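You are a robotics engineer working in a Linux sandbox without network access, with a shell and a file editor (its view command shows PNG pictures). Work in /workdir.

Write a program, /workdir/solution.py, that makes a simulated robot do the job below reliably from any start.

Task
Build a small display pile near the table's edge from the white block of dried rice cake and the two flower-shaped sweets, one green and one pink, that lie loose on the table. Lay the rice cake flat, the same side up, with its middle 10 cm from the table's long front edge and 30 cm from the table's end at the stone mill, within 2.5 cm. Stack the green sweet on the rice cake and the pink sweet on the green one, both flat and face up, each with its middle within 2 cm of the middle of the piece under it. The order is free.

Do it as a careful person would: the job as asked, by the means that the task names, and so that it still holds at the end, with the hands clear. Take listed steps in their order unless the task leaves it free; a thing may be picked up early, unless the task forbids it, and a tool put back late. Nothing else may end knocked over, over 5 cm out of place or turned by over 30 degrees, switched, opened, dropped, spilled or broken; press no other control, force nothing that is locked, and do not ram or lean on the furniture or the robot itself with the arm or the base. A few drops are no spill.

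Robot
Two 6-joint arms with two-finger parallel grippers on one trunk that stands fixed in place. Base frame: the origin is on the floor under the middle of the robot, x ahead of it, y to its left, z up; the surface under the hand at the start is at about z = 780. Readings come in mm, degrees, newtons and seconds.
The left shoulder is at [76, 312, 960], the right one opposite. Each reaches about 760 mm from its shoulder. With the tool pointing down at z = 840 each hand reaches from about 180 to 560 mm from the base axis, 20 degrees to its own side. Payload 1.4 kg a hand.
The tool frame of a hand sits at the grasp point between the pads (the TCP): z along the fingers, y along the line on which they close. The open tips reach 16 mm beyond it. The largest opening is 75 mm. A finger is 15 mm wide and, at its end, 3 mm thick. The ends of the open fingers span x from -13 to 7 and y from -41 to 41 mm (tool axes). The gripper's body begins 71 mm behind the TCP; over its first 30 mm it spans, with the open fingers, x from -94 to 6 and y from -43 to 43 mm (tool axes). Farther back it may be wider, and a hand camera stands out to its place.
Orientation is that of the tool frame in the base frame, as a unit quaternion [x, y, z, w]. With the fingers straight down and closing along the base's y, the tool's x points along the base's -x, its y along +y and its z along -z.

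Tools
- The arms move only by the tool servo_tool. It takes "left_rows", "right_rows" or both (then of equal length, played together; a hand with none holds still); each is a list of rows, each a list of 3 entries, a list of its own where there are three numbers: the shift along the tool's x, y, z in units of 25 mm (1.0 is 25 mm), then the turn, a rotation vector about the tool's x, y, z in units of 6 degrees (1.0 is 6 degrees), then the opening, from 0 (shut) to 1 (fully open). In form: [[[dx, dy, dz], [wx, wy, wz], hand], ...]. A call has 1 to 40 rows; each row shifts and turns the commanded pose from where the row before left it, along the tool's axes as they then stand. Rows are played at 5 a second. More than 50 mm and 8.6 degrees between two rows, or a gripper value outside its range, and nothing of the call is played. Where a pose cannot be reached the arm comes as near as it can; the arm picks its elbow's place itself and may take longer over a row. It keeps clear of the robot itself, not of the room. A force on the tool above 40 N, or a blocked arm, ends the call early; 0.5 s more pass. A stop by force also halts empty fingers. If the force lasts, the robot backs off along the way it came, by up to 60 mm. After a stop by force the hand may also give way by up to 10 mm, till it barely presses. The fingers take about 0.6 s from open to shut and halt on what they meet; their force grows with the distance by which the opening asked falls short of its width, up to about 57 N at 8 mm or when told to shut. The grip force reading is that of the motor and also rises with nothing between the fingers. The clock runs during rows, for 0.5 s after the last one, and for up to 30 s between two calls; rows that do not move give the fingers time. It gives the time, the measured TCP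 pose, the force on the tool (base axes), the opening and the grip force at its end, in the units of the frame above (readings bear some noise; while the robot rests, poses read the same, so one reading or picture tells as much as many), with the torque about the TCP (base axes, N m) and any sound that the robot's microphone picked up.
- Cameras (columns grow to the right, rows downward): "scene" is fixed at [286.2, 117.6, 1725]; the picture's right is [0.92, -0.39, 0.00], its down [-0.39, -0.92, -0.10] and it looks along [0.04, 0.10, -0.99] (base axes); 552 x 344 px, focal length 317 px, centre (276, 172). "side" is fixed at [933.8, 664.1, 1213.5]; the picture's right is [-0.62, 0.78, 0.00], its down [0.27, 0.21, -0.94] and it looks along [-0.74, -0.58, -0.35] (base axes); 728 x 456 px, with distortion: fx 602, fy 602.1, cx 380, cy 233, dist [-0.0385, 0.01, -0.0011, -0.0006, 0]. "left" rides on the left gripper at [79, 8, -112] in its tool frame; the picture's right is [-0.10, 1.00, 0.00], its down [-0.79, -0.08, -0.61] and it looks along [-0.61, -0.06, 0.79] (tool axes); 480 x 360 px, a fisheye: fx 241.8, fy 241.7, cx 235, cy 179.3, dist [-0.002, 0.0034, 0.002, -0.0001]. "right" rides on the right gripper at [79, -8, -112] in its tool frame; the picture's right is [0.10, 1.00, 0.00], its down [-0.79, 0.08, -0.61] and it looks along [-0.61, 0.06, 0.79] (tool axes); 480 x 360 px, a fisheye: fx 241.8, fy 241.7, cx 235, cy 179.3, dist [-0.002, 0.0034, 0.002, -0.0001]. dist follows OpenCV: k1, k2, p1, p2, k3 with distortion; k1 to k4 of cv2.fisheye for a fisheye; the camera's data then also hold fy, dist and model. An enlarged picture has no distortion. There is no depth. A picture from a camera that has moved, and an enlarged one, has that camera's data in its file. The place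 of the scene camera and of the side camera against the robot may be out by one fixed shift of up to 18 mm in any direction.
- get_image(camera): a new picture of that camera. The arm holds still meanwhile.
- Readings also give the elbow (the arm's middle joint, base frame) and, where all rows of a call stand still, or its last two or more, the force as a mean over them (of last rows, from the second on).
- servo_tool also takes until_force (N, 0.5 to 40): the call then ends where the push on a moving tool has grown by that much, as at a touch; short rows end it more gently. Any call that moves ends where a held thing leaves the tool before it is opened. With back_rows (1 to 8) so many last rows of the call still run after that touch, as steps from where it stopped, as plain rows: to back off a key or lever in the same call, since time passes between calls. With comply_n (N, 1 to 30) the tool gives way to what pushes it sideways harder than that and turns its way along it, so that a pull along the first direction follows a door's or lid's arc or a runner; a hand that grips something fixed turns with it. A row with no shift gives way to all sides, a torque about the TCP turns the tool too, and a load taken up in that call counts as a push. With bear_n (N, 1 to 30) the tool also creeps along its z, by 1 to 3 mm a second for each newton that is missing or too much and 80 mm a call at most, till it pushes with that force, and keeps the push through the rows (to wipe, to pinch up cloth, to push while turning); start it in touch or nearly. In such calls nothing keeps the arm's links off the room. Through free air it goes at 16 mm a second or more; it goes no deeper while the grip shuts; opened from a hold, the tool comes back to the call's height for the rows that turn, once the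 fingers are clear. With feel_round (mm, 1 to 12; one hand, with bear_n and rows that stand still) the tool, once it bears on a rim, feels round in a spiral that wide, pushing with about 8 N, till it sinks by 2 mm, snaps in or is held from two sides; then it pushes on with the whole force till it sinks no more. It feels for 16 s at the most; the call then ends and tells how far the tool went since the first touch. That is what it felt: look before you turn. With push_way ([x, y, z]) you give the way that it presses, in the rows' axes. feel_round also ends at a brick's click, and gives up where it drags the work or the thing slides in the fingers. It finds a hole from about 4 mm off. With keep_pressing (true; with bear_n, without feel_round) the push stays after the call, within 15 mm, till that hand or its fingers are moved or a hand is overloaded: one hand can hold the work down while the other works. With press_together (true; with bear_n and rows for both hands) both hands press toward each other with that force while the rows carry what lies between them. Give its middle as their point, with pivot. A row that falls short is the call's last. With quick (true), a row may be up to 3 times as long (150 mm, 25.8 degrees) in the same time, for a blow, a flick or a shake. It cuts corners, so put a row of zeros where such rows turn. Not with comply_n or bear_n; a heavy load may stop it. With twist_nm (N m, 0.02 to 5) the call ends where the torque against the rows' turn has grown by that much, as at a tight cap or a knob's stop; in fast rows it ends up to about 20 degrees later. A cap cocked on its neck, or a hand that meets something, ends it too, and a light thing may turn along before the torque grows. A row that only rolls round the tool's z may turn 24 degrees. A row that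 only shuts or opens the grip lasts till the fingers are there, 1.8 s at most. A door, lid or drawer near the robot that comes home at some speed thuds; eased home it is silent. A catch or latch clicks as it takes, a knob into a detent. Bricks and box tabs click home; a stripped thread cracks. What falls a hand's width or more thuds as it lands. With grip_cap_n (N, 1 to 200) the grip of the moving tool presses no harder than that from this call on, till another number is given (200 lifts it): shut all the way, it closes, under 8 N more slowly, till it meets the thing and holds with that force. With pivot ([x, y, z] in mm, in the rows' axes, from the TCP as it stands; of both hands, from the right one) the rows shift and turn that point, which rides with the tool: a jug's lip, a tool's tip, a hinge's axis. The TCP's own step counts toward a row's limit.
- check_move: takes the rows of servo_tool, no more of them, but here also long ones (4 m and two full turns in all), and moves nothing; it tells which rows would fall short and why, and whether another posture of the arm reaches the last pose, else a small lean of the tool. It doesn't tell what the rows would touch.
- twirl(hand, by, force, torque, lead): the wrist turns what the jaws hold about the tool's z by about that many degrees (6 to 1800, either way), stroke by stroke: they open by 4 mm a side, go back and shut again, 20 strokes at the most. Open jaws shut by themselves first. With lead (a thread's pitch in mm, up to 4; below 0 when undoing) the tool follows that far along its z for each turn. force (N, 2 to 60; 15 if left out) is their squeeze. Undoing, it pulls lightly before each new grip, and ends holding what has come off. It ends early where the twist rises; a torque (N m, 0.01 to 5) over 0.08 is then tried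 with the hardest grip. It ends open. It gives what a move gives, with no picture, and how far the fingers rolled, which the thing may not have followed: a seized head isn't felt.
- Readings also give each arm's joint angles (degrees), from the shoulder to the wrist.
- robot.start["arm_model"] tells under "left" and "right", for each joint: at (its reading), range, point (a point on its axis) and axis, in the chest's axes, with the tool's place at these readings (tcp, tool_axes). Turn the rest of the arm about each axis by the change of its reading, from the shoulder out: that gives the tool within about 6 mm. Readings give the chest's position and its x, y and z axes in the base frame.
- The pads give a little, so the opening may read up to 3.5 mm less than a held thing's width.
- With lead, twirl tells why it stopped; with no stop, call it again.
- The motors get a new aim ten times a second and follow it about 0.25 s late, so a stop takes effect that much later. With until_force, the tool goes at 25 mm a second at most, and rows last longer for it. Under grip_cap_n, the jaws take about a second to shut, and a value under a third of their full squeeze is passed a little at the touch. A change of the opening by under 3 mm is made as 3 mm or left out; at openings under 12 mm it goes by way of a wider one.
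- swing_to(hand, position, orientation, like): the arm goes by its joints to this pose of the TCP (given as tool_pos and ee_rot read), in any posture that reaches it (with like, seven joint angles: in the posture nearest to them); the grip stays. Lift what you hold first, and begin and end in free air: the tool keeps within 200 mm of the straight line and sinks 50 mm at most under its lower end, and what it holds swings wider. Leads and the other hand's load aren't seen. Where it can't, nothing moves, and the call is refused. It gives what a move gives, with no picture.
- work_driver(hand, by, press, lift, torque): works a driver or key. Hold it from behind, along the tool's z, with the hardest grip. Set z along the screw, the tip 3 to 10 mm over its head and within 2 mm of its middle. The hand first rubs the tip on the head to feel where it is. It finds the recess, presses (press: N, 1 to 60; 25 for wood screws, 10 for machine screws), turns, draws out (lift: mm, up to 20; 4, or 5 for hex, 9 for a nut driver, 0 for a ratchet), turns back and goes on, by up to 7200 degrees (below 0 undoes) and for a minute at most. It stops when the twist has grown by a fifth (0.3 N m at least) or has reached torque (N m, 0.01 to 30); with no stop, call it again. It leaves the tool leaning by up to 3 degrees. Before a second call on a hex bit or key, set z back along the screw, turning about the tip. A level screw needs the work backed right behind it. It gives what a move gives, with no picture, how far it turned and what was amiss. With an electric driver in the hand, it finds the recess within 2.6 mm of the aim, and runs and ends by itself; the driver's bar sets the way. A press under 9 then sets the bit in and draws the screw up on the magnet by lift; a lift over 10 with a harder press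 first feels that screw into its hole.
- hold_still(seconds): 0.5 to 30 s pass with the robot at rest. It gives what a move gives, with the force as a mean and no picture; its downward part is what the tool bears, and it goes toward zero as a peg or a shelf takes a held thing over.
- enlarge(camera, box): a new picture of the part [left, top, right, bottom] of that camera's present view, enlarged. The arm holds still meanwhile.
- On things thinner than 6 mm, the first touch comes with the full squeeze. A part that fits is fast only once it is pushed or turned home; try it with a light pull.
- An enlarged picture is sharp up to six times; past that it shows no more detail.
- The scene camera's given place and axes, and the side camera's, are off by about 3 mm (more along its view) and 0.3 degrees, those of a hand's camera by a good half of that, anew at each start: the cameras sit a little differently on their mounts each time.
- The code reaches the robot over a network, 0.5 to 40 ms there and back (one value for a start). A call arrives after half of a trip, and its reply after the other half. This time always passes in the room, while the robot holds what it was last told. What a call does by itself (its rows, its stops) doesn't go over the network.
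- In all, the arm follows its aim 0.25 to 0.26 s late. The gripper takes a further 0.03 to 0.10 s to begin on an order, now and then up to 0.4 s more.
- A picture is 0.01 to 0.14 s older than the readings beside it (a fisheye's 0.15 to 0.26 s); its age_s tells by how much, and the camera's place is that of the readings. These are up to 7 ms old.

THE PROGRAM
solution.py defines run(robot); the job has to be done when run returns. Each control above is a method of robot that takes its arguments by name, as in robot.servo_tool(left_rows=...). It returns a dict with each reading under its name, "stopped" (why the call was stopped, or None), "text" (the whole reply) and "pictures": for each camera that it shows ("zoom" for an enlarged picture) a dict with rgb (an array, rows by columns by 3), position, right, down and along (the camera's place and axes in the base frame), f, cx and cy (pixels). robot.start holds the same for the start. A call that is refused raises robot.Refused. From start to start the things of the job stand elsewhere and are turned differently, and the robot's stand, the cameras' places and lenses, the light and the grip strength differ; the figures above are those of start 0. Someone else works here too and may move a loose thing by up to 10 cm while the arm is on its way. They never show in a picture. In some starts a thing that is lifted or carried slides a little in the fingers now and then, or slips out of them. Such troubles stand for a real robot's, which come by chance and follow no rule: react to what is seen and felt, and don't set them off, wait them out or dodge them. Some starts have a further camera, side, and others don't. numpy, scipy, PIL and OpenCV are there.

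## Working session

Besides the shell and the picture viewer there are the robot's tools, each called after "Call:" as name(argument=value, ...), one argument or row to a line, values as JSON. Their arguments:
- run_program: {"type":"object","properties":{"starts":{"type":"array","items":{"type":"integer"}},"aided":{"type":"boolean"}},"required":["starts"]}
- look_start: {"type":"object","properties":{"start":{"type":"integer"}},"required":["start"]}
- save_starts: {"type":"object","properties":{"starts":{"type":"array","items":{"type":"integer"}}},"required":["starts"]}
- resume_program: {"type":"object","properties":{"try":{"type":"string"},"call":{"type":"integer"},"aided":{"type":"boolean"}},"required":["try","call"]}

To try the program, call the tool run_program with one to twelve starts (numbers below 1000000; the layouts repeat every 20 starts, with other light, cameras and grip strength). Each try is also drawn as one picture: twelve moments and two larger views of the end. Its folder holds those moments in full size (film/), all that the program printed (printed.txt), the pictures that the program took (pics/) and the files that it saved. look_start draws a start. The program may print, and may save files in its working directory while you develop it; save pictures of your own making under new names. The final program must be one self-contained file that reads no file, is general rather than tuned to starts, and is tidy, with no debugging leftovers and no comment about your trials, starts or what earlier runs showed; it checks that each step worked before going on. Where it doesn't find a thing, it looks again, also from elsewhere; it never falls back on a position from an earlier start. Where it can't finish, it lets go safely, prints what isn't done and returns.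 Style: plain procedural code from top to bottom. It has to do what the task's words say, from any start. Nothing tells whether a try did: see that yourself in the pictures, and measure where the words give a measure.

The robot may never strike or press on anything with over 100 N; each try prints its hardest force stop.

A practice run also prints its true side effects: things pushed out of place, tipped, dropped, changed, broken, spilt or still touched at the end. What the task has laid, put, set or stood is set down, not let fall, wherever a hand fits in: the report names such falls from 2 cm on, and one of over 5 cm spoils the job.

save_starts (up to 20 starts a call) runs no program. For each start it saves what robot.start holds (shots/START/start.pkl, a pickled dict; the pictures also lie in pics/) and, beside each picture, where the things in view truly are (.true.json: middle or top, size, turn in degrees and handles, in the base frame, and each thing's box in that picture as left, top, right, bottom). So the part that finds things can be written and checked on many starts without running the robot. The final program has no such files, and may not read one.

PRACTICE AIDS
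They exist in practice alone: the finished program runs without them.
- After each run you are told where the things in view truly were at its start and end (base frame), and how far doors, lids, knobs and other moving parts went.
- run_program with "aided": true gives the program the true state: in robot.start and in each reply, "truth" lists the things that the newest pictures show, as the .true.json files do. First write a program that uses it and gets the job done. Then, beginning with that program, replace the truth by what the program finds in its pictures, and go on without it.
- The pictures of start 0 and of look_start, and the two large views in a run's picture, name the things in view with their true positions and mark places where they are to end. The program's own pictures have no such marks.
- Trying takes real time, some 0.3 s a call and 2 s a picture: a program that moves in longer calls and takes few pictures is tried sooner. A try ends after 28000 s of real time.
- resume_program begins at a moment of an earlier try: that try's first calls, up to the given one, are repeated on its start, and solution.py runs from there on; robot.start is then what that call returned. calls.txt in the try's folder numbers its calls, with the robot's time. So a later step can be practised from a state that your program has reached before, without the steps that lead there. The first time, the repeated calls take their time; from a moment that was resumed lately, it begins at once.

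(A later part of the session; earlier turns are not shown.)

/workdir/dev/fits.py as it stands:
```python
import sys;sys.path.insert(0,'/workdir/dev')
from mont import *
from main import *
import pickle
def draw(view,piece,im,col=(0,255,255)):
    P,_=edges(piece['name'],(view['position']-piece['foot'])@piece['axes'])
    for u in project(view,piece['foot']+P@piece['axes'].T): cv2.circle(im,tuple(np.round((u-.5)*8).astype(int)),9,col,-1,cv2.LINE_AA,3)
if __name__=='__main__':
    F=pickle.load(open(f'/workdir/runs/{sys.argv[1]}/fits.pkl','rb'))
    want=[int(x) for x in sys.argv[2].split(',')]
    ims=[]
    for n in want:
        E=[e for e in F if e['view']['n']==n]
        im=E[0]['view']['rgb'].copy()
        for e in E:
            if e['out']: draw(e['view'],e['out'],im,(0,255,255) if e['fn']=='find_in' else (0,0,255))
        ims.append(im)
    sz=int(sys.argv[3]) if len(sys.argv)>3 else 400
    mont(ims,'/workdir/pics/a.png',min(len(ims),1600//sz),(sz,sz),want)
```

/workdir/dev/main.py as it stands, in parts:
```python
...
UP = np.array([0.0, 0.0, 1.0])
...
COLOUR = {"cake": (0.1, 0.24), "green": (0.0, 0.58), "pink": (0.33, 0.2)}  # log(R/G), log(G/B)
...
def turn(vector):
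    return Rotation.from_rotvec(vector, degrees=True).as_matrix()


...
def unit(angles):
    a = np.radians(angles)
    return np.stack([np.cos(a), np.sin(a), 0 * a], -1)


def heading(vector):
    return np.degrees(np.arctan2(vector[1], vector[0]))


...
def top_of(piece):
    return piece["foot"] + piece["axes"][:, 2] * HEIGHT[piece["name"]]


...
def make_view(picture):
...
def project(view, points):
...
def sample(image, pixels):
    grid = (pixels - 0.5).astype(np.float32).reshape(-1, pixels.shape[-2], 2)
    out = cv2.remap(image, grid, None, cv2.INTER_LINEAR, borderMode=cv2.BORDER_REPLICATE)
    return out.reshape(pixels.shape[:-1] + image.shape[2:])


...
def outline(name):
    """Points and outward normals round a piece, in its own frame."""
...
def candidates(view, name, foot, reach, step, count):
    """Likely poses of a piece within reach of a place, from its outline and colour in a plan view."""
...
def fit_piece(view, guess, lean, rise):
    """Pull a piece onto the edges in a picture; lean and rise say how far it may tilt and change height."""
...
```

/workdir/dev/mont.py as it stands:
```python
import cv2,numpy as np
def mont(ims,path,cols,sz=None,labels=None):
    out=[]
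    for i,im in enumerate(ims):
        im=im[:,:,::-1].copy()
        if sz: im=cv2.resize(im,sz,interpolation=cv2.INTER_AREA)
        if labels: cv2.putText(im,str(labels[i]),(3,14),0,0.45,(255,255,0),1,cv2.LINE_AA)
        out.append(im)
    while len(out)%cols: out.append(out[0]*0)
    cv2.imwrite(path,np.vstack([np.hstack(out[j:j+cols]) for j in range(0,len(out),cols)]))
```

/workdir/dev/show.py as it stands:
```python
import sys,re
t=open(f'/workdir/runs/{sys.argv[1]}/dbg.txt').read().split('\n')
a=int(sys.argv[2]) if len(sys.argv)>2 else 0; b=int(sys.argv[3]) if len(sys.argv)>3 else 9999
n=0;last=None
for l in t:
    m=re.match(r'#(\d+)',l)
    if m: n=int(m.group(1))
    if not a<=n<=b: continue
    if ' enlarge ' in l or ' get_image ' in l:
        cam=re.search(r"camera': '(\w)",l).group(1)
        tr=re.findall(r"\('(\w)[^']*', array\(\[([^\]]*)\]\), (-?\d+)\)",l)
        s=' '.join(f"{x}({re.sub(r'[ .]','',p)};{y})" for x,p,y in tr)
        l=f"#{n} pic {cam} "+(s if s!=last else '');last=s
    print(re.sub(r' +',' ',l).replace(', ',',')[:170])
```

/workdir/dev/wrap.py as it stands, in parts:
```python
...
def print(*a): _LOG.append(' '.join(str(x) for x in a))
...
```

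Call:
run_program(
  starts=[218,249,436,61,62,65],
  aided=true,
)

```text
start 218: the program ran to its end; ended at 1576 s after 797 calls; force stops 0; side effects: sweet tipped; picture: runs/018_start218/film.png
truly, at the start (base frame, mm): dried rice cake middle [386.0, 186.0, 787.0], turned -26.0 degrees; table front strip top [410.0, 330.0, 780.0], turned -90.0 degrees; pressed sugar sweet middle [426.0, 95.0, 786.0], turned 137.0 degrees; pressed sugar sweet middle [301.0, 87.0, 786.0], turned -114.0 degrees; wooden paddle middle [575.0, 332.0, 784.0], turned -86.0 degrees; teaspoon middle [565.0, 130.0, 787.0], turned -84.0 degrees; tin lid middle [630.0, -120.0, 859.0], turned -98.0 degrees; soybean tin middle [630.0, -120.0, 822.0], turned -98.0 degrees; kitchen timer dial middle [660.0, 240.0, 828.0], turned to 0.0 degrees (shut 0.0, open 355.0); kitchen timer middle [660.0, 240.0, 797.0], turned -90.0 degrees; tin lid middle [655.0, 410.0, 859.0], turned -98.0 degrees; matcha tin middle [655.0, 410.0, 822.0], turned -98.0 degrees; tin lid middle [630.0, -330.0, 859.0], turned -98.0 degrees; soybean flour tin middle [630.0, -330.0, 822.0], turned -98.0 degrees; kitchen scale tare button middle [632.0, 511.0, 799.0], slid to -0.0 (shut 0.0, open 2.0)
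truly, at the end (base frame, mm): dried rice cake middle [371.0, -111.0, 787.0], turned -54.0 degrees; table front strip top [410.0, 330.0, 780.0], turned -90.0 degrees; pressed sugar sweet middle [371.0, -111.0, 801.0], turned 124.0 degrees; pressed sugar sweet middle [345.0, -122.0, 794.0], turned -54.0 degrees; kitchen scale tare button middle [632.0, 511.0, 799.0], slid to -0.0 (shut 0.0, open 2.0); tin lid middle [655.0, 410.0, 859.0], turned -98.0 degrees; wooden paddle middle [575.0, 332.0, 784.0], turned -86.0 degrees; tin lid middle [630.0, -330.0, 859.0], turned -98.0 degrees; matcha tin middle [655.0, 410.0, 822.0], turned -98.0 degrees; soybean flour tin middle [630.0, -330.0, 822.0], turned -98.0 degrees
truly, parts that move: kitchen timer dial turns from 0 (shut) to 355 (open) degrees: 0 at the start, 0 to 0 on the way, 0 at the end; kitchen scale tare button slides from 0 (shut) to 2 (open) mm: -0 at the start, -0 to -0 on the way, -0 at the end; induction plate heat dial turns from 210 (shut) to 0 (open) degrees: 210 at the start, 210 to 210 on the way, 210 at the end
1276 lines; The pile isn't finished: the pieces didn't stay where they were put

start 249: the program ran to its end; ended at 652 s after 458 calls; force stops 0; side effects: sweet tipped; picture: runs/018_start249/film.png
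truly, at the start (base frame, mm): dried rice cake middle [391.0, 187.0, 787.0], turned 42.0 degrees; table front strip top [460.0, 330.0, 780.0], turned -90.0 degrees; pressed sugar sweet middle [550.0, 99.0, 786.0], turned -120.0 degrees; pressed sugar sweet middle [366.0, 88.0, 786.0], turned 117.0 degrees; teaspoon middle [615.0, 130.0, 787.0], turned -84.0 degrees; wooden paddle middle [625.0, 332.0, 784.0], turned -86.0 degrees; tin lid middle [680.0, -120.0, 859.0], turned -98.0 degrees; soybean tin middle [680.0, -120.0, 822.0], turned -98.0 degrees; kitchen timer dial middle [710.0, 240.0, 828.0], turned to 0.0 degrees (shut 0.0, open 355.0); kitchen timer middle [710.0, 240.0, 797.0], turned -90.0 degrees; tin lid middle [705.0, 410.0, 859.0], turned -98.0 degrees; tin lid middle [680.0, -330.0, 859.0], turned -98.0 degrees; matcha tin middle [705.0, 410.0, 822.0], turned -98.0 degrees
truly, at the end (base frame, mm): dried rice cake middle [424.0, -121.0, 787.0], turned -51.0 degrees; table front strip top [460.0, 330.0, 780.0], turned -90.0 degrees; pressed sugar sweet middle [422.0, -117.0, 801.0], turned -169.0 degrees; pressed sugar sweet middle [392.0, -85.0, 794.0], turned 33.0 degrees; kitchen scale tare button middle [682.0, 511.0, 799.0], slid to -0.0 (shut 0.0, open 2.0)
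truly, parts that move: kitchen timer dial turns from 0 (shut) to 355 (open) degrees: 0 at the start, 0 to 0 on the way, 0 at the end; induction plate heat dial turns from 210 (shut) to 0 (open) degrees: 210 at the start, 210 to 210 on the way, 210 at the end; kitchen scale tare button slides from 0 (shut) to 2 (open) mm: -0 at the start, -0 to -0 on the way, -0 at the end
726 lines; The pile isn't finished: the pink sweet wasn't found

start 436: the program ran to its end; ended at 267 s after 276 calls; force stops 0; side effects: sweet tipped; picture: runs/018_start436/film.png
truly, at the start (base frame, mm): dried rice cake middle [403.0, 211.0, 787.0], turned 133.0 degrees; table front strip top [460.0, 330.0, 780.0], turned -90.0 degrees; pressed sugar sweet middle [472.0, 80.0, 786.0], turned 56.0 degrees; pressed sugar sweet middle [415.0, 99.0, 786.0], turned -119.0 degrees; wooden paddle middle [625.0, 332.0, 784.0], turned -86.0 degrees; teaspoon middle [615.0, 130.0, 787.0], turned -84.0 degrees; kitchen timer dial middle [710.0, 240.0, 828.0], turned to 0.0 degrees (shut 0.0, open 355.0); kitchen timer middle [710.0, 240.0, 797.0], turned -90.0 degrees; tin lid middle [705.0, 410.0, 859.0], turned -98.0 degrees; matcha tin middle [705.0, 410.0, 822.0], turned -98.0 degrees; tin lid middle [680.0, -120.0, 859.0], turned -98.0 degrees
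truly, at the end (base frame, mm): dried rice cake middle [423.0, -105.0, 787.0], turned 132.0 degrees; table front strip top [460.0, 330.0, 780.0], turned -90.0 degrees; pressed sugar sweet middle [451.0, -151.0, 795.0], turned 49.0 degrees; pressed sugar sweet middle [415.0, 99.0, 786.0], turned -119.0 degrees; kitchen scale tare button middle [682.0, 510.0, 799.0], slid to -0.0 (shut 0.0, open 2.0)
truly, parts that move: kitchen timer dial turns from 0 (shut) to 355 (open) degrees: 0 at the start, 0 to 0 on the way, 0 at the end; kitchen scale tare button slides from 0 (shut) to 2 (open) mm: -0 at the start, -0 to -0 on the way, -0 at the end; induction plate heat dial turns from 210 (shut) to 0 (open) degrees: 210 at the start, 210 to 210 on the way, 210 at the end
443 lines; The pile isn't finished: the green sweet wasn't found

start 61: the program ran to its end; ended at 1540 s after 1267 calls; force stops 1, the hardest at 40 N; side effects: sweet tipped; picture: runs/018_start61/film.png
truly, at the start (base frame, mm): dried rice cake middle [337.0, 60.0, 787.0], turned 106.0 degrees; table front strip top [410.0, 280.0, 780.0], turned -90.0 degrees; pressed sugar sweet middle [474.0, -27.0, 786.0], turned -83.0 degrees; pressed sugar sweet middle [343.0, -20.0, 786.0], turned -137.0 degrees; teaspoon middle [565.0, 80.0, 787.0], turned -84.0 degrees; tin lid middle [630.0, -170.0, 859.0], turned -98.0 degrees; soybean tin middle [630.0, -170.0, 822.0], turned -98.0 degrees; wooden paddle middle [575.0, 282.0, 784.0], turned -86.0 degrees; tin lid middle [630.0, -380.0, 859.0], turned -98.0 degrees; soybean flour tin middle [630.0, -380.0, 822.0], turned -98.0 degrees; kitchen timer dial middle [660.0, 190.0, 828.0], turned to 0.0 degrees (shut 0.0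, open 355.0); kitchen timer middle [660.0, 190.0, 797.0], turned -90.0 degrees; induction plate heat dial middle [739.0, 40.0, 817.0], turned to 210.0 degrees (shut 210.0, open 0.0); tin lid middle [655.0, 360.0, 859.0], turned -98.0 degrees; matcha tin middle [655.0, 360.0, 822.0], turned -98.0 degrees
truly, at the end (base frame, mm): dried rice cake middle [369.0, -173.0, 787.0], turned 12.0 degrees; table front strip top [410.0, 280.0, 780.0], turned -90.0 degrees; pressed sugar sweet middle [470.0, 13.0, 786.0], turned 38.0 degrees; pressed sugar sweet middle [343.0, -20.0, 786.0], turned -137.0 degrees; tin lid middle [630.0, -380.0, 859.0], turned -98.0 degrees; kitchen scale tare button middle [632.0, 460.0, 799.0], slid to -0.0 (shut 0.0, open 2.0); soybean flour tin middle [630.0, -380.0, 822.0], turned -98.0 degrees; tin lid middle [655.0, 360.0, 859.0], turned -98.0 degrees
truly, parts that move: kitchen timer dial turns from 0 (shut) to 355 (open) degrees: 0 at the start, 0 to 0 on the way, 0 at the end; induction plate heat dial turns from 210 (shut) to 0 (open) degrees: 210 at the start, 210 to 210 on the way, 210 at the end; kitchen scale tare button slides from 0 (shut) to 2 (open) mm: -0 at the start, -0 to -0 on the way, -0 at the end
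1762 lines; The pile isn't finished: the pieces didn't stay where they were put

start 62: the program ran to its end; ended at 322 s after 272 calls; force stops 0; side effects: none; picture: runs/018_start62/film.png
truly, at the start (base frame, mm): dried rice cake middle [336.0, 22.0, 787.0], turned 90.0 degrees; table front strip top [460.0, 330.0, 780.0], turned -90.0 degrees; pressed sugar sweet middle [555.0, -95.0, 786.0], turned -13.0 degrees; pressed sugar sweet middle [437.0, -12.0, 786.0], turned 162.0 degrees; tin lid middle [680.0, -330.0, 859.0], turned -98.0 degrees; teaspoon middle [615.0, 130.0, 787.0], turned -84.0 degrees; soybean flour tin middle [680.0, -330.0, 822.0], turned -98.0 degrees; tin lid middle [680.0, -120.0, 859.0], turned -98.0 degrees; soybean tin middle [680.0, -120.0, 822.0], turned -98.0 degrees; wooden paddle middle [625.0, 332.0, 784.0], turned -86.0 degrees; kitchen timer dial middle [710.0, 240.0, 828.0], turned to 0.0 degrees (shut 0.0, open 355.0); kitchen timer middle [710.0, 240.0, 797.0], turned -90.0 degrees
truly, at the end (base frame, mm): dried rice cake middle [418.0, -121.0, 787.0], turned 12.0 degrees; table front strip top [460.0, 330.0, 780.0], turned -90.0 degrees; pressed sugar sweet middle [420.0, -121.0, 801.0], turned -25.0 degrees; pressed sugar sweet middle [418.0, -120.0, 814.0], turned -168.0 degrees; kitchen scale tare button middle [682.0, 510.0, 799.0], slid to -0.0 (shut 0.0, open 2.0)
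truly, parts that move: kitchen timer dial turns from 0 (shut) to 355 (open) degrees: 0 at the start, 0 to 0 on the way, 0 at the end; kitchen scale tare button slides from 0 (shut) to 2 (open) mm: -0 at the start, -0 to -0 on the way, -0 at the end; induction plate heat dial turns from 210 (shut) to 0 (open) degrees: 210 at the start, 210 to 210 on the way, 210 at the end
411 lines; The pile is built.

start 65: the program ran to its end; ended at 385 s after 322 calls; force stops 0; side effects: none; picture: runs/018_start65/film.png
truly, at the start (base frame, mm): dried rice cake middle [317.0, 81.0, 787.0], turned -128.0 degrees; table front strip top [360.0, 280.0, 780.0], turned -90.0 degrees; pressed sugar sweet middle [418.0, 31.0, 786.0], turned -58.0 degrees; pressed sugar sweet middle [387.0, -108.0, 786.0], turned 152.0 degrees; tin lid middle [580.0, -170.0, 859.0], turned -98.0 degrees; soybean tin middle [580.0, -170.0, 822.0], turned -98.0 degrees; teaspoon middle [515.0, 80.0, 787.0], turned -84.0 degrees; tin lid middle [580.0, -380.0, 859.0], turned -98.0 degrees; wooden paddle middle [525.0, 282.0, 784.0], turned -86.0 degrees; soybean flour tin middle [580.0, -380.0, 822.0], turned -98.0 degrees; kitchen timer dial middle [610.0, 190.0, 828.0], turned to 0.0 degrees (shut 0.0, open 355.0); kitchen timer middle [610.0, 190.0, 797.0], turned -90.0 degrees
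truly, at the end (base frame, mm): dried rice cake middle [321.0, -168.0, 787.0], turned -167.0 degrees; table front strip top [360.0, 280.0, 780.0], turned -90.0 degrees; pressed sugar sweet middle [324.0, -168.0, 801.0], turned -97.0 degrees; pressed sugar sweet middle [323.0, -165.0, 814.0], turned 120.0 degrees; tin lid middle [580.0, -380.0, 859.0], turned -98.0 degrees; kitchen scale tare button middle [582.0, 460.0, 799.0], slid to -0.0 (shut 0.0, open 2.0); soybean flour tin middle [580.0, -380.0, 822.0], turned -98.0 degrees; tin lid middle [605.0, 360.0, 859.0], turned -98.0 degrees; matcha tin middle [605.0, 360.0, 822.0], turned -98.0 degrees; wooden paddle middle [525.0, 282.0, 784.0], turned -86.0 degrees; kitchen scale middle [665.0, 520.0, 789.0], turned -87.0 degrees
truly, parts that move: kitchen timer dial turns from 0 (shut) to 355 (open) degrees: 0 at the start, 0 to 0 on the way, 0 at the end; kitchen scale tare button slides from 0 (shut) to 2 (open) mm: -0 at the start, -0 to -0 on the way, -0 at the end; induction plate heat dial turns from 210 (shut) to 0 (open) degrees: 210 at the start, 210 to 210 on the way, 210 at the end
477 lines; The pile is built.
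```

```bash
cd /workdir && python dev/score.py 018 | cut -c1-900; for s in 218 249 436 61; do echo == $s; grep -n -B1 "find_at_any_slant" runs/018_start$s/dbg.txt | grep -v '^--' | sed -E "s/enlarge \{'camera': '(.)[^}]*\}/\1/; s/array//g; s/ +/ /g" | cut -c1-190 | head -24; done
```

```text
61 cake:r15 green:r22!B! [I up[-0.1_-2.3]s0.80] green*:r-15>45T [I up[-0.3__5.1]s0.80] green*:l5>45T [I up[_0.3_-1.3]s0.76] green*:l45>-5T! [I up[_0.6_-1._]s0.78] green*:l45>-5T! [I up[_1._-2.]s0.79] green*:l45>-5T [I up[0.4_5.6]s0.83] green*:l5>45T [I up[_0.6_-2.3]s0.75] green*:l45>-5T [I up[0.5_5.6]s0.84] green*:l5>45T [I up[-0.1_-1.8]s0.77] green*:l45>-5T [I up[0.4_5.2]s0.81] green*:l5>45T [I up[_1.2_-3.2]s0.77] green*:l45>-5T [I up[0.3_5.4]s0.82] green*:l5>45T [I up[0.5_5.8]s0.82] green*:l45>-5T [I up[0.6_5.6]s0.82] green*:l5>45T [I up[0.4_6._]s0.79] green*:l45>-5T [I up[0.3_5.1]s0.82] green*:l5>45T [I up[-0.___5.6]s0.82] green*:l45>-5T [I up[0.6_5.7]s0.83] green*:l5>45T [I up[0.4_6.2]s0.78] green*:l45>-5T [I up[0.3_5.3]s0.83] green*:l5>45T [I up[0.__5.5]s0.82] green*:l45>-5T! [I up[0.4_5.7]s0.82] green*:l45>-5T! {'stopped in row 4 (left hand): the held thing left ', 'stopped in row 
62 cake:r15!R! cake:r22 green:r22!B! [I up[-56.1_-11.3]s0.70] green*:r5>45T green:r15 pink:r15!R! pink:r22!B! pink:r15 None 
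65 cake:r15 cake:r15 green:r15!B! [I up[-32.1_-10.8]s0.88] green*:r22>5T green:r22 pink:r15!B! [I up[-3.7_-4.2]s0.89] pink*:r22 pink:r22 None 
218 EBH cake:l22 cake:l22 green:l22!B! [I up[2.__2.9]s0.88] green:r15 pink:r15!R! pink:l22!B! [I up[-45.1_-35.3]s0.69] pink*:r30>-5!RT! [I up[-47.6_-31.7]s0.72] pink*:r38>-5!RT! [I up[-47.5_-31.8]s0.70] pink*:r38>-5!RT! [I up[-45.__-35.4]s0.70] pink*:r30>-5!RT! [I up[-44.9_-35.6]s0.69] pink*:r30>-5!RT! [I up[-47.9_-31.4]s0.69] pink*:r38>-5!RT! [I up[-45.3_-35._]s0.70] pink*:r30>-5!RT! [I up[-48.__-31.2]s0.71] pink*:r38>-5!RT! [I up[-45.1_-35.2]s0.71] pink*:r30>-5!RT! [I up[-48.1_-31.1]s0.72] pink*:r38>-5!RT! [I up[-48.__-31.2]s0.71] pink*:r38>-5!RT! [I up[-47.8_-31.5]s0.70] pink*:r38>-5!RT! [I up[-48.2_-30.9]s0.73] pink*:r38>-5!RT! [I up[-45.1_-35.3]s0.71] pink*:r30>-5!RT! [I up[-47.8_-31.5]s0.72] pink*:r38>-5!RT! [I up[-47.8_-31.5]s0.69] pink*:r38>-5!RT! [I up[-48.1_-31.1]s0.70] pink*:r22>-5!RT! [I up[-47.9_-31.4]s0.70] pink*:r30>-5!RT! 
249 EBH cake:l30 green:l30!B! [I up[-17.5__23.9]s0.80] green*:l22>5T green:r15 pink:r15!B! [I None] pink [I None] pink [I None] pink 
436 EBH cake:l30 cake:r15 green:l30!B! green green green 
== 218
214-#149 r [('dried ', ([ 371., -111., 787.]), -54), ('presse', ([ 352., -115., 801.]), 126), ('presse', ([301., 87., 786.]), -114)]
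215: > find_at_any_slant green [ 351.1 -130.2 782. ] up[2. 2.9] yaw56 s0.88 c0.04 d1
362-#242 r [('dried ', ([ 371., -111., 787.]), -54), ('presse', ([ 371., -111., 801.]), 124), ('presse', ([ 345., -122., 794.]), -54)]
363: > find_at_any_slant None
365-#244 r [('dried ', ([ 371., -111., 787.]), -54), ('presse', ([ 371., -111., 801.]), 124), ('presse', ([ 345., -122., 794.]), -54)]
366: > find_at_any_slant None
368-#246 r [('dried ', ([ 371., -111., 787.]), -54), ('presse', ([ 371., -111., 801.]), 124), ('presse', ([ 345., -122., 794.]), -54)]
369: > find_at_any_slant pink [ 345.9 -128.7 789.4] up[-45.1 -35.3] yaw-30 s0.69 c0.21 d1
409-#270 r [('dried ', ([ 371., -111., 787.]), -54), ('presse', ([ 371., -111., 801.]), 124), ('presse', ([ 345., -122., 794.]), -54)]
410: > find_at_any_slant None
412-#272 r [('dried ', ([ 371., -111., 787.]), -54), ('presse', ([ 371., -111., 801.]), 124), ('presse', ([ 345., -122., 794.]), -54)]
413: > find_at_any_slant None
415-#274 r [('dried ', ([ 371., -111., 787.]), -54), ('presse', ([ 371., -111., 801.]), 124), ('presse', ([ 345., -122., 794.]), -54)]
416: > find_at_any_slant None
420-#278 l [('dried ', ([ 371., -111., 787.]), -54), ('presse', ([ 371., -111., 801.]), 124), ('presse', ([ 345., -122., 794.]), -54)]
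421: > find_at_any_slant None
423-#280 l [('dried ', ([ 371., -111., 787.]), -54), ('presse', ([ 371., -111., 801.]), 124), ('presse', ([ 345., -122., 794.]), -54)]
424: > find_at_any_slant None
426-#282 l [('dried ', ([ 371., -111., 787.]), -54), ('presse', ([ 371., -111., 801.]), 124), ('presse', ([ 345., -122., 794.]), -54)]
427: > find_at_any_slant pink [ 354.3 -106.2 794.5] up[-47.6 -31.7] yaw-126 s0.72 c0.19 d1
462-#302 r [('dried ', ([ 371., -111., 787.]), -54), ('presse', ([ 371., -111., 801.]), 124), ('presse', ([ 345., -122., 794.]), -54)]
463: > find_at_any_slant None
465-#304 r [('dried ', ([ 371., -111., 787.]), -54), ('presse', ([ 371., -111., 801.]), 124), ('presse', ([ 345., -122., 794.]), -54)]
466: > find_at_any_slant None
== 249
183-#120 r [('dried ', ([ 424., -121., 787.]), -51), ('presse', ([397., -87., 794.]), -156), ('presse', ([366., 88., 786.]), 117)]
184: > find_at_any_slant green [400.2 -90.6 788. ] up[-17.5 23.9] yaw53 s0.80 c0.03 d1
406-#268 r [('dried ', ([ 424., -121., 787.]), -51), ('presse', ([ 422., -117., 801.]), -169), ('presse', ([392., -85., 794.]), 33)]
407: > find_at_any_slant None
409-#270 r [('dried ', ([ 424., -121., 787.]), -51), ('presse', ([ 422., -117., 801.]), -169), ('presse', ([392., -85., 794.]), 33)]
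410: > find_at_any_slant None
412-#272 r [('dried ', ([ 424., -121., 787.]), -51), ('presse', ([ 422., -117., 801.]), -169), ('presse', ([392., -85., 794.]), 33)]
413: > find_at_any_slant None
417-#276 l [('dried ', ([ 424., -121., 787.]), -51), ('presse', ([ 422., -117., 801.]), -169), ('presse', ([392., -85., 794.]), 33)]
418: > find_at_any_slant None
420-#278 l [('dried ', ([ 424., -121., 787.]), -51), ('presse', ([ 422., -117., 801.]), -169), ('presse', ([392., -85., 794.]), 33)]
421: > find_at_any_slant None
423-#280 l [('dried ', ([ 424., -121., 787.]), -51), ('presse', ([ 422., -117., 801.]), -169), ('presse', ([392., -85., 794.]), 33)]
424: > find_at_any_slant None
524-#338 r [('dried ', ([ 424., -121., 787.]), -51), ('presse', ([ 422., -117., 801.]), -169), ('presse', ([392., -85., 794.]), 33)]
525: > find_at_any_slant None
527-#340 r [('dried ', ([ 424., -121., 787.]), -51), ('presse', ([ 422., -117., 801.]), -169), ('presse', ([392., -85., 794.]), 33)]
528: > find_at_any_slant None
530-#342 r [('dried ', ([ 424., -121., 787.]), -51), ('presse', ([ 422., -117., 801.]), -169), ('presse', ([392., -85., 794.]), 33)]
531: > find_at_any_slant None
535-#346 l [('dried ', ([ 424., -121., 787.]), -51), ('presse', ([ 422., -117., 801.]), -169), ('presse', ([392., -85., 794.]), 33)]
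536: > find_at_any_slant None
538-#348 l [('dried ', ([ 424., -121., 787.]), -51), ('presse', ([ 422., -117., 801.]), -169), ('presse', ([392., -85., 794.]), 33)]
539: > find_at_any_slant None
== 436
== 61
146-#100 r [('dried ', ([ 369., -173., 787.]), 12), ('presse', ([ 297., -189., 786.]), -59), ('presse', ([343., -20., 786.]), -137)]
147: > find_at_any_slant green [ 297.7 -184.3 778.6] up[-0.1 -2.3] yaw12 s0.80 c0.06 d0
215-#148 l [('dried ', ([ 369., -173., 787.]), 12), ('presse', ([423., 62., 786.]), -59), ('presse', ([343., -20., 786.]), -137)]
216: > find_at_any_slant green [423.4 48.9 786.6] up[-0.3 5.1] yaw15 s0.80 c0.09 d0
290-#202 r [('dried ', ([ 369., -173., 787.]), 12), ('presse', ([444., -26., 786.]), 14), ('presse', ([343., -20., 786.]), -137)]
291: > find_at_any_slant green [442.6 -22.3 780. ] up[ 0.3 -1.3] yaw13 s0.76 c0.07 d0
348-#238 r [('dried ', ([ 369., -173., 787.]), 12), ('presse', ([449., -32., 786.]), 26), ('presse', ([343., -20., 786.]), -137)]
349: > find_at_any_slant green [447.2 -29.8 780.8] up[ 0.6 -1. ] yaw26 s0.78 c0.07 d0
407-#275 r [('dried ', ([ 369., -173., 787.]), 12), ('presse', ([458., -32., 786.]), 27), ('presse', ([343., -20., 786.]), -137)]
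408: > find_at_any_slant green [456.6 -28.9 780.4] up[ 1. -2.] yaw26 s0.79 c0.08 d0
482-#330 l [('dried ', ([ 369., -173., 787.]), 12), ('presse', ([386., 51., 786.]), 105), ('presse', ([343., -20., 786.]), -137)]
483: > find_at_any_slant green [385.1 36. 787.6] up[0.4 5.6] yaw34 s0.83 c0.09 d0
567-#395 r [('dried ', ([ 369., -173., 787.]), 12), ('presse', ([443., -25., 786.]), 159), ('presse', ([343., -20., 786.]), -137)]
568: > find_at_any_slant green [444. -22.3 780.1] up[ 0.6 -2.3] yaw15 s0.75 c0.06 d0
640-#448 l [('dried ', ([ 369., -173., 787.]), 12), ('presse', ([392., 50., 786.]), -112), ('presse', ([343., -20., 786.]), -137)]
641: > find_at_any_slant green [391.5 36. 787.2] up[0.5 5.6] yaw33 s0.84 c0.09 d0
722-#510 r [('dried ', ([ 369., -173., 787.]), 12), ('presse', ([441., -25., 786.]), -58), ('presse', ([343., -20., 786.]), -137)]
723: > find_at_any_slant green [441.1 -20.5 780.7] up[-0.1 -1.8] yaw13 s0.77 c0.07 d0
801-#568 l [('dried ', ([ 369., -173., 787.]), 12), ('presse', ([385., 70., 786.]), 13), ('presse', ([343., -20., 786.]), -137)]
802: > find_at_any_slant green [383.6 55.9 787.2] up[0.4 5.2] yaw14 s0.81 c0.09 d0
892-#636 r [('dried ', ([ 369., -173., 787.]), 12), ('presse', ([445., -11., 786.]), 84), ('presse', ([343., -20., 786.]), -137)]
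893: > find_at_any_slant green [444.5 -8.2 780. ] up[ 1.2 -3.2] yaw12 s0.77 c0.04 d0
964-#688 l [('dried ', ([ 369., -173., 787.]), 12), ('presse', ([379., 71., 786.]), 158), ('presse', ([343., -20., 786.]), -137)]
965: > find_at_any_slant green [379.4 56.2 787. ] up[0.3 5.4] yaw15 s0.82 c0.09 d0
```

```bash
cd /workdir && python dev/show.py 018_start218 245 262 | cut -c1-150; grep -n "40 N\|force" runs/018_start61/dbg.txt | cut -c1-260 | head -3; cat > dev/fits2.py <<'E'
import sys;sys.path.insert(0,'/workdir/dev')
from fits import *
ims=[];lab=[]
for spec in sys.argv[2:]:
    run,ns=spec.split(':')
    F=pickle.load(open(f'/workdir/runs/{run}/fits.pkl','rb'))
    for n in map(int,ns.split(',')):
        E=[e for e in F if e['view']['n']==n]
        im=E[0]['view']['rgb'].copy()
        for e in E:
            if e['out']: draw(e['view'],e['out'],im,(0,0,255) if e['fn']=='held_piece' else (0,255,255))
        ims.append(im);lab.append(run.split('start')[1]+':'+str(n))
sz=int(sys.argv[1])
mont(ims,'/workdir/pics/a.png',min(len(ims),1600//sz),(sz,sz),lab)
E
python dev/fits2.py 260 018_start218:242,244,246,278,280,282 018_start249:268,270,272,276,278,280
```

```text
#245 t290.2 r rows17 [ 330.3 -172.5 880.6] F[-4.1,-0.2,-0.9] w75.2 g0.1 j[22,5,0,122,43,71,-63] 
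#246 pic r d(371,-111,787;-54) p(371,-111,801;124) p(345,-122,794;-54)
 > find_at_any_slant pink [ 345.9 -128.7 789.4] up[-45.1 -35.3] yaw-30 s0.69 c0.21 d1
#247 t298.1 r rows10 [ 298.7 -185.1 961.7] F[0.5,-0.9,-3.3] w75.2 g0.2 j[25,-11,0,119,51,89,-1] 
#248 t301.0 r rows12 [ 277.5 -518.1 1007.9] F[-4.5,3.6,-3.7] w75.2 g0.1 j[-45,17,0,78,84,90,-1] 
 > inspect pink [ 345.9 -128.7 789.4] up[-45.1 -35.3] yaw-30 s0.69 c0.21 d1
 > next_step [pink,None,None]
 > free_spot [364.8 0. 780. ]
#249 check_move {'right_rows': [[[5.07502283993324,4.322194917710379,1.4474123632013507],[-2.101341466564533,-2.6007769500407174,-6.025909611518674],1
#250 check_move {'right_rows': [[[4.930144607398937,4.879113845677142,1.4352972607958834],[-1.6661016746545918,-2.0362344109086314,-6.121896516897139]
 > plan_carry {'cost': 52.8,'hand': 'right','yaw': 38.0,'tilt': 30.0,'place_yaw': 0.0,'place_tilt': -5.0,'lift': 46.7}
#251 t304.6 r rows13 [ 277.5 -169.8 936.5] F[-0.1,-0.3,1.6] w54.0 g0.1 j[31,-22,0,134,38,90,0] 
#252 t305.7 r rows3 [ 305.1 -161.6 879.3] F[-0.5,1.0,3.6] w54.0 g0.0 j[28,-10,0,140,21,85,-8] 
#253 pic r 
 > find_in pink [ 346.4 -131.9 781.7] up[-44.9 -35.5] yaw103 s0.78 c0.23 d1
#254 t307.9 r rows6 [ 324.8 -150.7 832.4] F[0.7,1.3,1.2] w54.0 g0.1 j[28,2,0,142,7,85,-9] 
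#255 pic r 
 > find_in None
 > reach_round None
 > turn_over False
#256 t309.1 r rows3 [ 322.6 -152.2 848.3] F[-0.7,0.6,-1.7] w54.0 g0.1 j[28,-1,0,140,12,85,-9] 
#257 t310.0 r rows2 [ 322.1 -153. 853.4] F[-1.0,0.3,-3.0] w54.0 g0.0 j[28,-2,0,139,14,85,-9] 
#258 t311.3 r rows4 [ 280.8 -178.9 938.8] F[-0.2,-0.3,-1.7] w54.0 g0.1 j[28,-22,0,134,38,89,-2] 
#259 t314.4 r rows13 [ 278. -514.4 1002.9] F[-3.2,5.0,-2.3] w75.2 g0.0 j[-45,18,0,79,83,90,0] 
#260 pic s 
#261 pic s 
 > find_in cake [ 364.5 -119.7 780. ] up[-0. 0.] yaw126 s0.95 c0.02 d1
#262 pic s 
 > find_in None
543:#380 t465.6 l rows6 [439.6 -29.9 804.2] F[-2.2, 2.1, 0.4] w50.4 g0.1 j[46, 37, 0, 110, -12, 109, 18] stopped in row 1 (left hand): the force on the tool passed its limit at 40 N (the readings are from after the stop); the commanded pose is now the measured
```

View /workdir/pics/a.png

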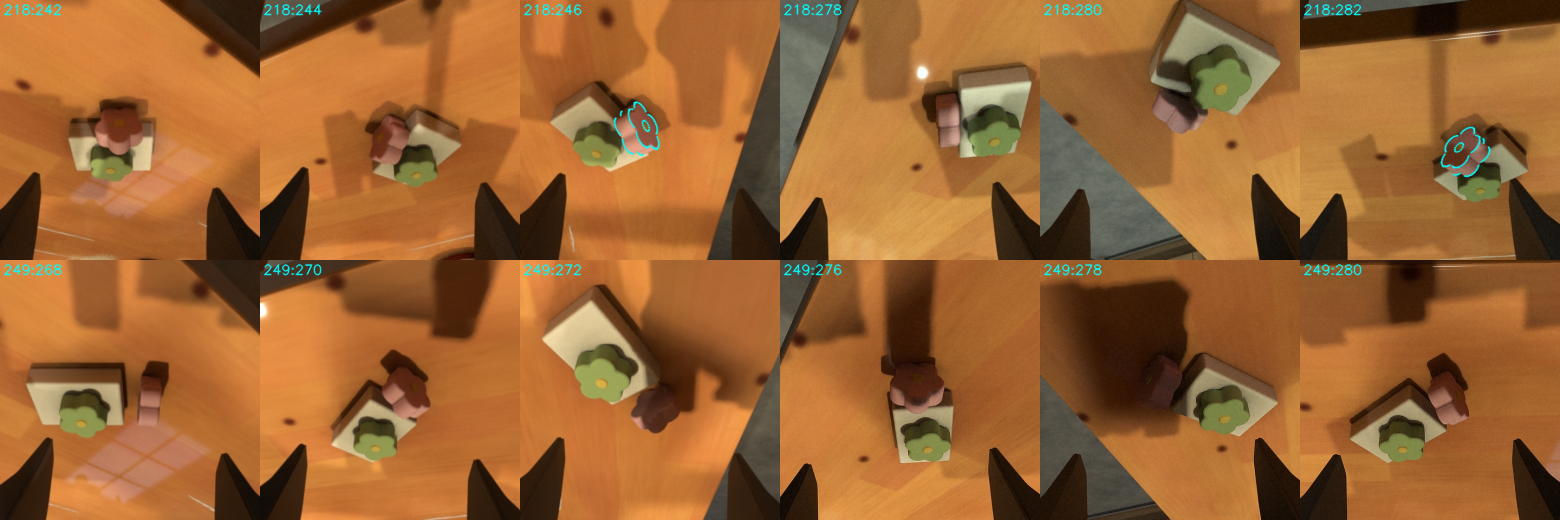

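```bash
cd /workdir && cat > dev/t19.py <<'E'
import sys,glob,re,time;sys.path.insert(0,'/workdir/dev')
import main
from main import *
from fits import draw
from mont import mont
import pickle
from multiprocessing import Pool
np.set_printoptions(suppress=True,precision=2,linewidth=200)
def one(a):
    run,n=a
    e=[e for e in pickle.load(open(f'/workdir/runs/{run}/fits.pkl','rb')) if e['view']['n']==n][0]
    v=make_view(e['view']); name,place=e['args'][:2]
    middle = top_of(candidates(v, name, place + UP * 8, 50, 0.7, 1)[0]) - UP * 3
    sight=(v['position']-middle)/norm(v['position']-middle)
    res=[]
    for way in range(0,360,30):
        up=turn(unit(way)*90)@UP
        if up@sight<0.3: continue
        foot=middle-up*6
        slant = Rotation.align_vectors(up, UP)[0].as_matrix()
        w = dict(v, position=foot + (v["position"] - foot) @ slant, axes=slant.T @ v["axes"], tint=v['tint']-np.float32([0.35,0.35,0]))
        for level in (0,-12,12):
            for g in candidates(w,name,foot+UP*level,22,0.7,4):
                f=fit_piece(w,g,8,15); res.append(dict(f, foot=foot + slant @ (f["foot"] - foot), axes=slant @ f["axes"]))
    o=max(res,key=lambda f:f['support'])
    face=outline(name)[0]*0.65
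    c,m=(np.median(sample(v['tint'],project(v,o['foot']+(r+UP*12)@o['axes'].T)),0) for r in (face,face/6))
    im=v['rgb'].copy(); draw(v,o,im)
    return im,f"{run[9:]}:{n} mid{middle.round()} c{(o['foot']+6*o['axes'][:,2]).round()} h{heading(o['axes'][:,2]):.0f} sl{np.degrees(np.arccos(o['axes'][2,2])):.0f} s{o['support']:.2f} shift{c[:2]-COLOUR[name]} dot{m-c} rgb{np.median(sample(v['rgb'],project(v,o['foot']+(face+UP*12)@o['axes'].T)),0)}"
A=[('018_start218',n) for n in (242,244,246,255,280,282)]+[('018_start249',n) for n in (268,270,272,276,278,280)]
R=Pool(4).map(one,A)
for r in R: print(r[1])
mont([r[0] for r in R],'/workdir/pics/a.png',6,(260,260),[a[1] for a in A])
E
nproc; OMP_NUM_THREADS=1 python dev/t19.py
```

```text
2
218:242 mid[ 341. -145.  797.] c[ 340. -136.  784.] h-140 sl88 s0.74 shift[0.39 0.36] dot[-0.14  0.79 -0.03] rgb[109.  47.  22.]
218:244 mid[ 332. -124.  797.] c[ 339. -136.  792.] h-141 sl87 s0.66 shift[0.38 0.33] dot[-0.13  0.74 -0.04] rgb[103.  46.  22.]
218:246 mid[ 344. -136.  797.] c[ 341. -134.  791.] h-142 sl89 s0.67 shift[0.2  0.03] dot[-0.14  0.64 -0.03] rgb[141.  79.  60.]
218:255 mid[ 333. -132.  799.] c[ 346. -132.  782.] h-143 sl90 s0.78 shift[0.38 0.34] dot[-0.15  0.77 -0.03] rgb[90. 39. 18.]
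218:280 mid[ 343. -117.  797.] c[ 349. -112.  795.] h32 sl91 s0.53 shift[-0.19 -0.02] dot[ 0.18  0.05 -0.2 ] rgb[50. 41. 29.]
218:282 mid[ 339. -106.  797.] c[ 349. -110.  794.] h-146 sl93 s0.73 shift[0.18 0.07] dot[-0.17  0.64 -0.01] rgb[101.  58.  39.]
249:268 mid[419. -72. 797.] c[380. -96. 812.] h126 sl87 s0.55 shift[0.14 0.15] dot[ 0.04  0.09 -0.02] rgb[137.  81.  57.]
249:270 mid[404. -93. 797.] c[386. -86. 802.] h120 sl94 s0.64 shift[0.4  0.33] dot[-0.15  0.72 -0.04] rgb[91. 39. 19.]
249:272 mid[ 423. -115.  797.] c[ 420. -125.  805.] h-113 sl85 s0.48 shift[-0.33  0.44] dot[-0.06 -0.05  0.11] rgb[99. 99. 48.]
249:276 mid[403. -89. 797.] c[389. -85. 800.] h123 sl90 s0.71 shift[0.36 0.3 ] dot[-0.16  0.59 -0.04] rgb[69. 30. 13.]
249:278 mid[392. -87. 797.] c[393. -79. 802.] h123 sl89 s0.65 shift[0.31 0.18] dot[-0.22  0.45  0.  ] rgb[43. 17.  8.]
249:280 mid[397. -88. 797.] c[379. -92. 794.] h144 sl91 s0.45 shift[0.37 0.48] dot[ 0.06 -0.18  0.05] rgb[48. 19.  5.]
```

View /workdir/pics/a.png

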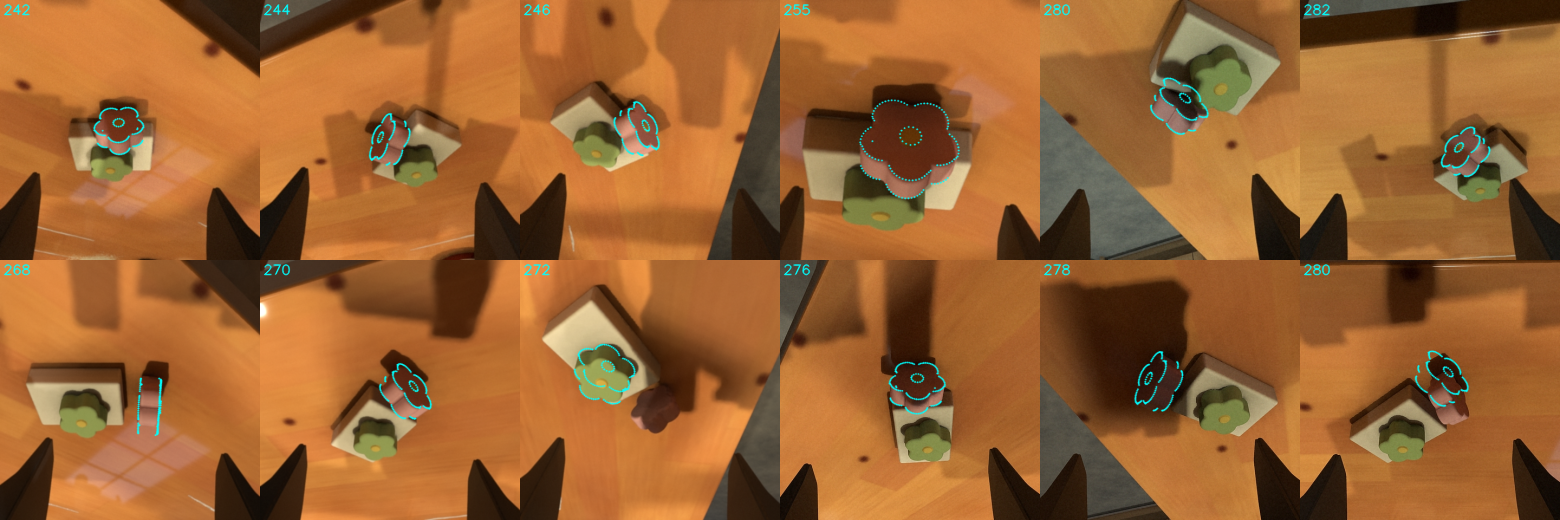

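```bash
cd /workdir && python dev/show.py 018_start61 366 386 | cut -c1-150; python dev/show.py 018_start61 160 185 | cut -c1-150; ls runs/018_start61/film | head -20
```

```text
#366 t447.8 l rows4 [427.7 -26.6 814.1] F[0.6,-1.3,2.0] w31.2 g6.8 j[46,34,0,110,-6,107,18] 
#367 t449.1 l rows4 [427.4 -27.1 812. ] F[0.2,0.1,1.3] w31.2 g6.3 j[46,34,0,110,-6,107,18] 
#368 t450.4 l rows4 [427.5 -27.5 810.5] F[0.4,-0.3,1.7] w31.2 g6.5 j[46,35,0,110,-7,107,18] 
#369 t451.7 l rows4 [427.9 -27.8 809.9] F[-0.5,-0.8,3.1] w31.2 g6.4 j[46,35,0,110,-7,107,18] 
#370 t453.0 l rows4 [428.3 -28.6 809.7] F[-0.9,0.2,3.1] w31.2 g6.7 j[46,35,0,110,-7,108,18] 
#371 t454.4 l rows4 [428.7 -28.7 809.5] F[0.2,0.2,3.5] w31.2 g6.7 j[46,35,0,110,-8,108,18] 
#372 t455.7 l rows4 [430.4 -29.4 809.1] F[0.4,1.3,3.1] w31.2 g6.4 j[46,35,0,110,-8,108,18] 
#373 t457.0 l rows4 [431.8 -30.3 808.3] F[-0.6,0.5,3.9] w31.2 g6.6 j[46,36,0,110,-9,108,18] 
#374 t458.3 l rows4 [433.3 -30.6 807.4] F[-0.5,0.8,4.6] w31.2 g6.5 j[46,36,0,110,-10,108,18] 
#375 t459.6 l rows4 [434. -31.2 807.1] F[0.3,0.1,4.4] w31.2 g6.5 j[46,36,0,110,-11,108,18] 
#376 t460.9 l rows4 [435.1 -31.5 806.1] F[-0.2,0.6,4.5] w31.2 g6.4 j[46,36,0,110,-11,108,18] 
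#377 t462.3 l rows4 [436.4 -32.1 804.9] F[-0.6,0.8,3.6] w31.2 g6.6 j[46,36,0,110,-12,109,18] 
#378 t463.6 l rows4 [436.8 -32. 804.5] F[0.0,1.9,5.2] w31.2 g6.8 j[46,37,0,110,-12,109,18] 
#379 t464.9 l rows4 [436.9 -32.8 804.1] F[-0.7,1.9,6.1] w31.4 g7.6 j[46,37,0,110,-12,109,18] 
 > lower True
#380 t465.6 l rows6 [439.6 -29.9 804.2] F[-2.2,2.1,0.4] w50.4 g0.1 j[46,37,0,110,-12,109,18] stopped in row 1 (left hand): the force on the tool passe
 > turn_over True
#381 t467.0 l rows4 [437.3 -27.1 841. ] F[0.0,-0.1,-1.9] w50.4 g0.2 j[46,31,0,108,-4,109,18] 
#382 t467.9 l rows2 [436.9 -26.8 852.1] F[-0.2,0.6,-1.5] w50.4 g0.0 j[46,30,0,107,-1,109,18] 
#383 t469.4 l rows5 [371.5 29.3 943.2] F[1.8,-2.8,0.7] w50.4 g0.0 j[41,1,0,124,6,90,1] 
#384 t472.9 l rows15 [ 279.2 522.8 1007.7] F[-2.1,-4.0,-2.5] w75.0 g0.1 j[-45,19,0,76,85,90,-1] 
#385 pic s d(369,-173,787;12) p(443,-25,786;159) p(343,-20,786;-137)
#386 pic s 
 > find_in cake [ 374.5 -164.1 780. ] up[-0.1 0.1] yaw12 s0.70 c0.00 d0
#160 check_move {'left_rows': [[[4.513292469163866,-8.882366159677991,1.5449749178405632],[-0.2845415288047858,0.46567288133496026,6.614751581142531],
#161 check_move {'left_rows': [[[4.607051470346197,-8.380302605664284,1.5380357694381988],[0.29294598133010874,-0.22974270308360176,6.611923237115381]
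 > plan_carry {'cost': 140.1,'hand': 'left','yaw': -93.3,'tilt': 5.0,'place_yaw': -20.7,'place_tilt': 45.0,'lift': 18.3}
#162 t197.2 l rows14 [414.2 59.3 937. ] F[-5.4,4.4,-1.6] w54.0 g0.0 j[34,42,0,56,76,89,0] 
#163 t199.7 l rows10 [424.5 58.2 874.6] F[1.2,-0.2,0.3] w54.0 g0.0 j[37,44,0,68,66,86,-56] 
#164 pic l d(369,-173,787;12) p(423,62,786;-59) p(343,-20,786;-137)
 > find_in green [416. 46.6 779.8] up[0.9 5.6] yaw16 s0.82 c0.13 d0
#165 t201.7 l rows5 [414.2 56.1 831.5] F[4.4,-3.4,-0.6] w54.0 g0.1 j[36,42,0,80,54,81,-56] 
#166 pic l 
 > find_in green [417.9 50.8 780.1] up[0.8 6.2] yaw16 s0.77 c0.04 d0
#167 t202.9 l rows3 [420.4 53.8 821.7] F[1.2,-1.6,0.3] w54.0 g0.0 j[35,42,0,82,49,80,-56] 
#168 pic l 
 > find_in green [417.8 51.6 780. ] up[0.8 6.2] yaw16 s0.77 c0.03 d0
#169 t204.7 l rows6 [418.6 55.4 802.8] F[-2.2,0.6,1.4] w54.0 g0.0 j[35,43,0,85,45,80,-56] 
#170 pic l 
 > find_in green [417.9 53.1 779.9] up[0.8 6.3] yaw16 s0.75 c0.03 d0
#171 t205.8 l rows2 [416.8 57.6 797.4] F[-4.1,2.8,1.1] w54.0 g0.0 j[35,44,0,84,46,80,-56] 
#172 pic l 
 > find_in green [418. 53.9 780.1] up[0.9 6.3] yaw16 s0.77 c0.04 d0
 > reach_round green [418. 53.9 780.1] up[0.9 6.3] yaw16 s0.77 c0.04 d0
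#173 t209.0 l rows6 [417.5 56.6 797.3] F[-1.2,0.5,1.0] w31.4 g6.4 j[35,44,0,84,46,80,-56] 
#174 t210.1 l rows3 [413.3 60.1 811.3] F[0.0,0.0,-3.2] w31.4 g6.3 j[35,44,0,82,51,80,-56] 
#175 t211.0 l rows2 [414.7 59. 824.8] F[0.8,0.1,-2.4] w31.4 g6.2 j[35,43,0,81,53,80,-56] 
#176 t214.1 l rows13 [430.3 -28.4 830.3] F[1.3,-0.8,2.0] w31.4 g6.1 j[46,32,0,109,-4,108,18] 
#177 t215.1 l rows2 [428.2 -28.6 820.2] F[-0.1,0.5,1.6] w31.4 g6.1 j[46,34,0,109,-5,108,19] 
#178 t216.4 l rows4 [427.8 -28.2 818.1] F[0.8,-0.5,2.1] w31.4 g5.8 j[46,34,0,109,-5,108,19] 
#179 t217.7 l rows4 [428. -28.6 815.9] F[0.3,0.7,2.1] w31.4 g6.3 j[46,34,0,109,-6,108,19] 
#180 t219.0 l rows4 [428.2 -28.1 815. ] F[-0.1,-0.4,1.9] w31.4 g5.9 j[46,34,0,109,-6,108,19] 
#181 t220.3 l rows4 [428. -27.8 811.9] F[0.7,-0.4,2.0] w31.4 g6.1 j[46,34,0,110,-6,108,19] 
#182 t221.6 l rows4 [427.9 -28.1 810.5] F[0.0,-0.5,1.9] w31.4 g6.0 j[46,35,0,110,-7,108,19] 
#183 t222.9 l rows4 [428.4 -28.5 809.7] F[0.3,-0.6,2.8] w31.4 g6.5 j[46,35,0,110,-7,108,19] 
#184 t224.2 l rows4 [428.9 -29.1 809.6] F[-0.7,1.8,2.9] w31.4 g6.9 j[46,35,0,110,-8,108,19] 
#185 t225.6 l rows4 [429.2 -29.6 809.5] F[-0.1,1.2,3.1] w31.4 g6.3 j[46,35,0,110,-8,108,19] 
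00_0s.png
01_61s.png
02_122s.png
03_236s.png
04_405s.png
05_551s.png
06_767s.png
07_980s.png
08_1169s.png
09_1248s.png
10_1385s.png
11_1540s.png
```

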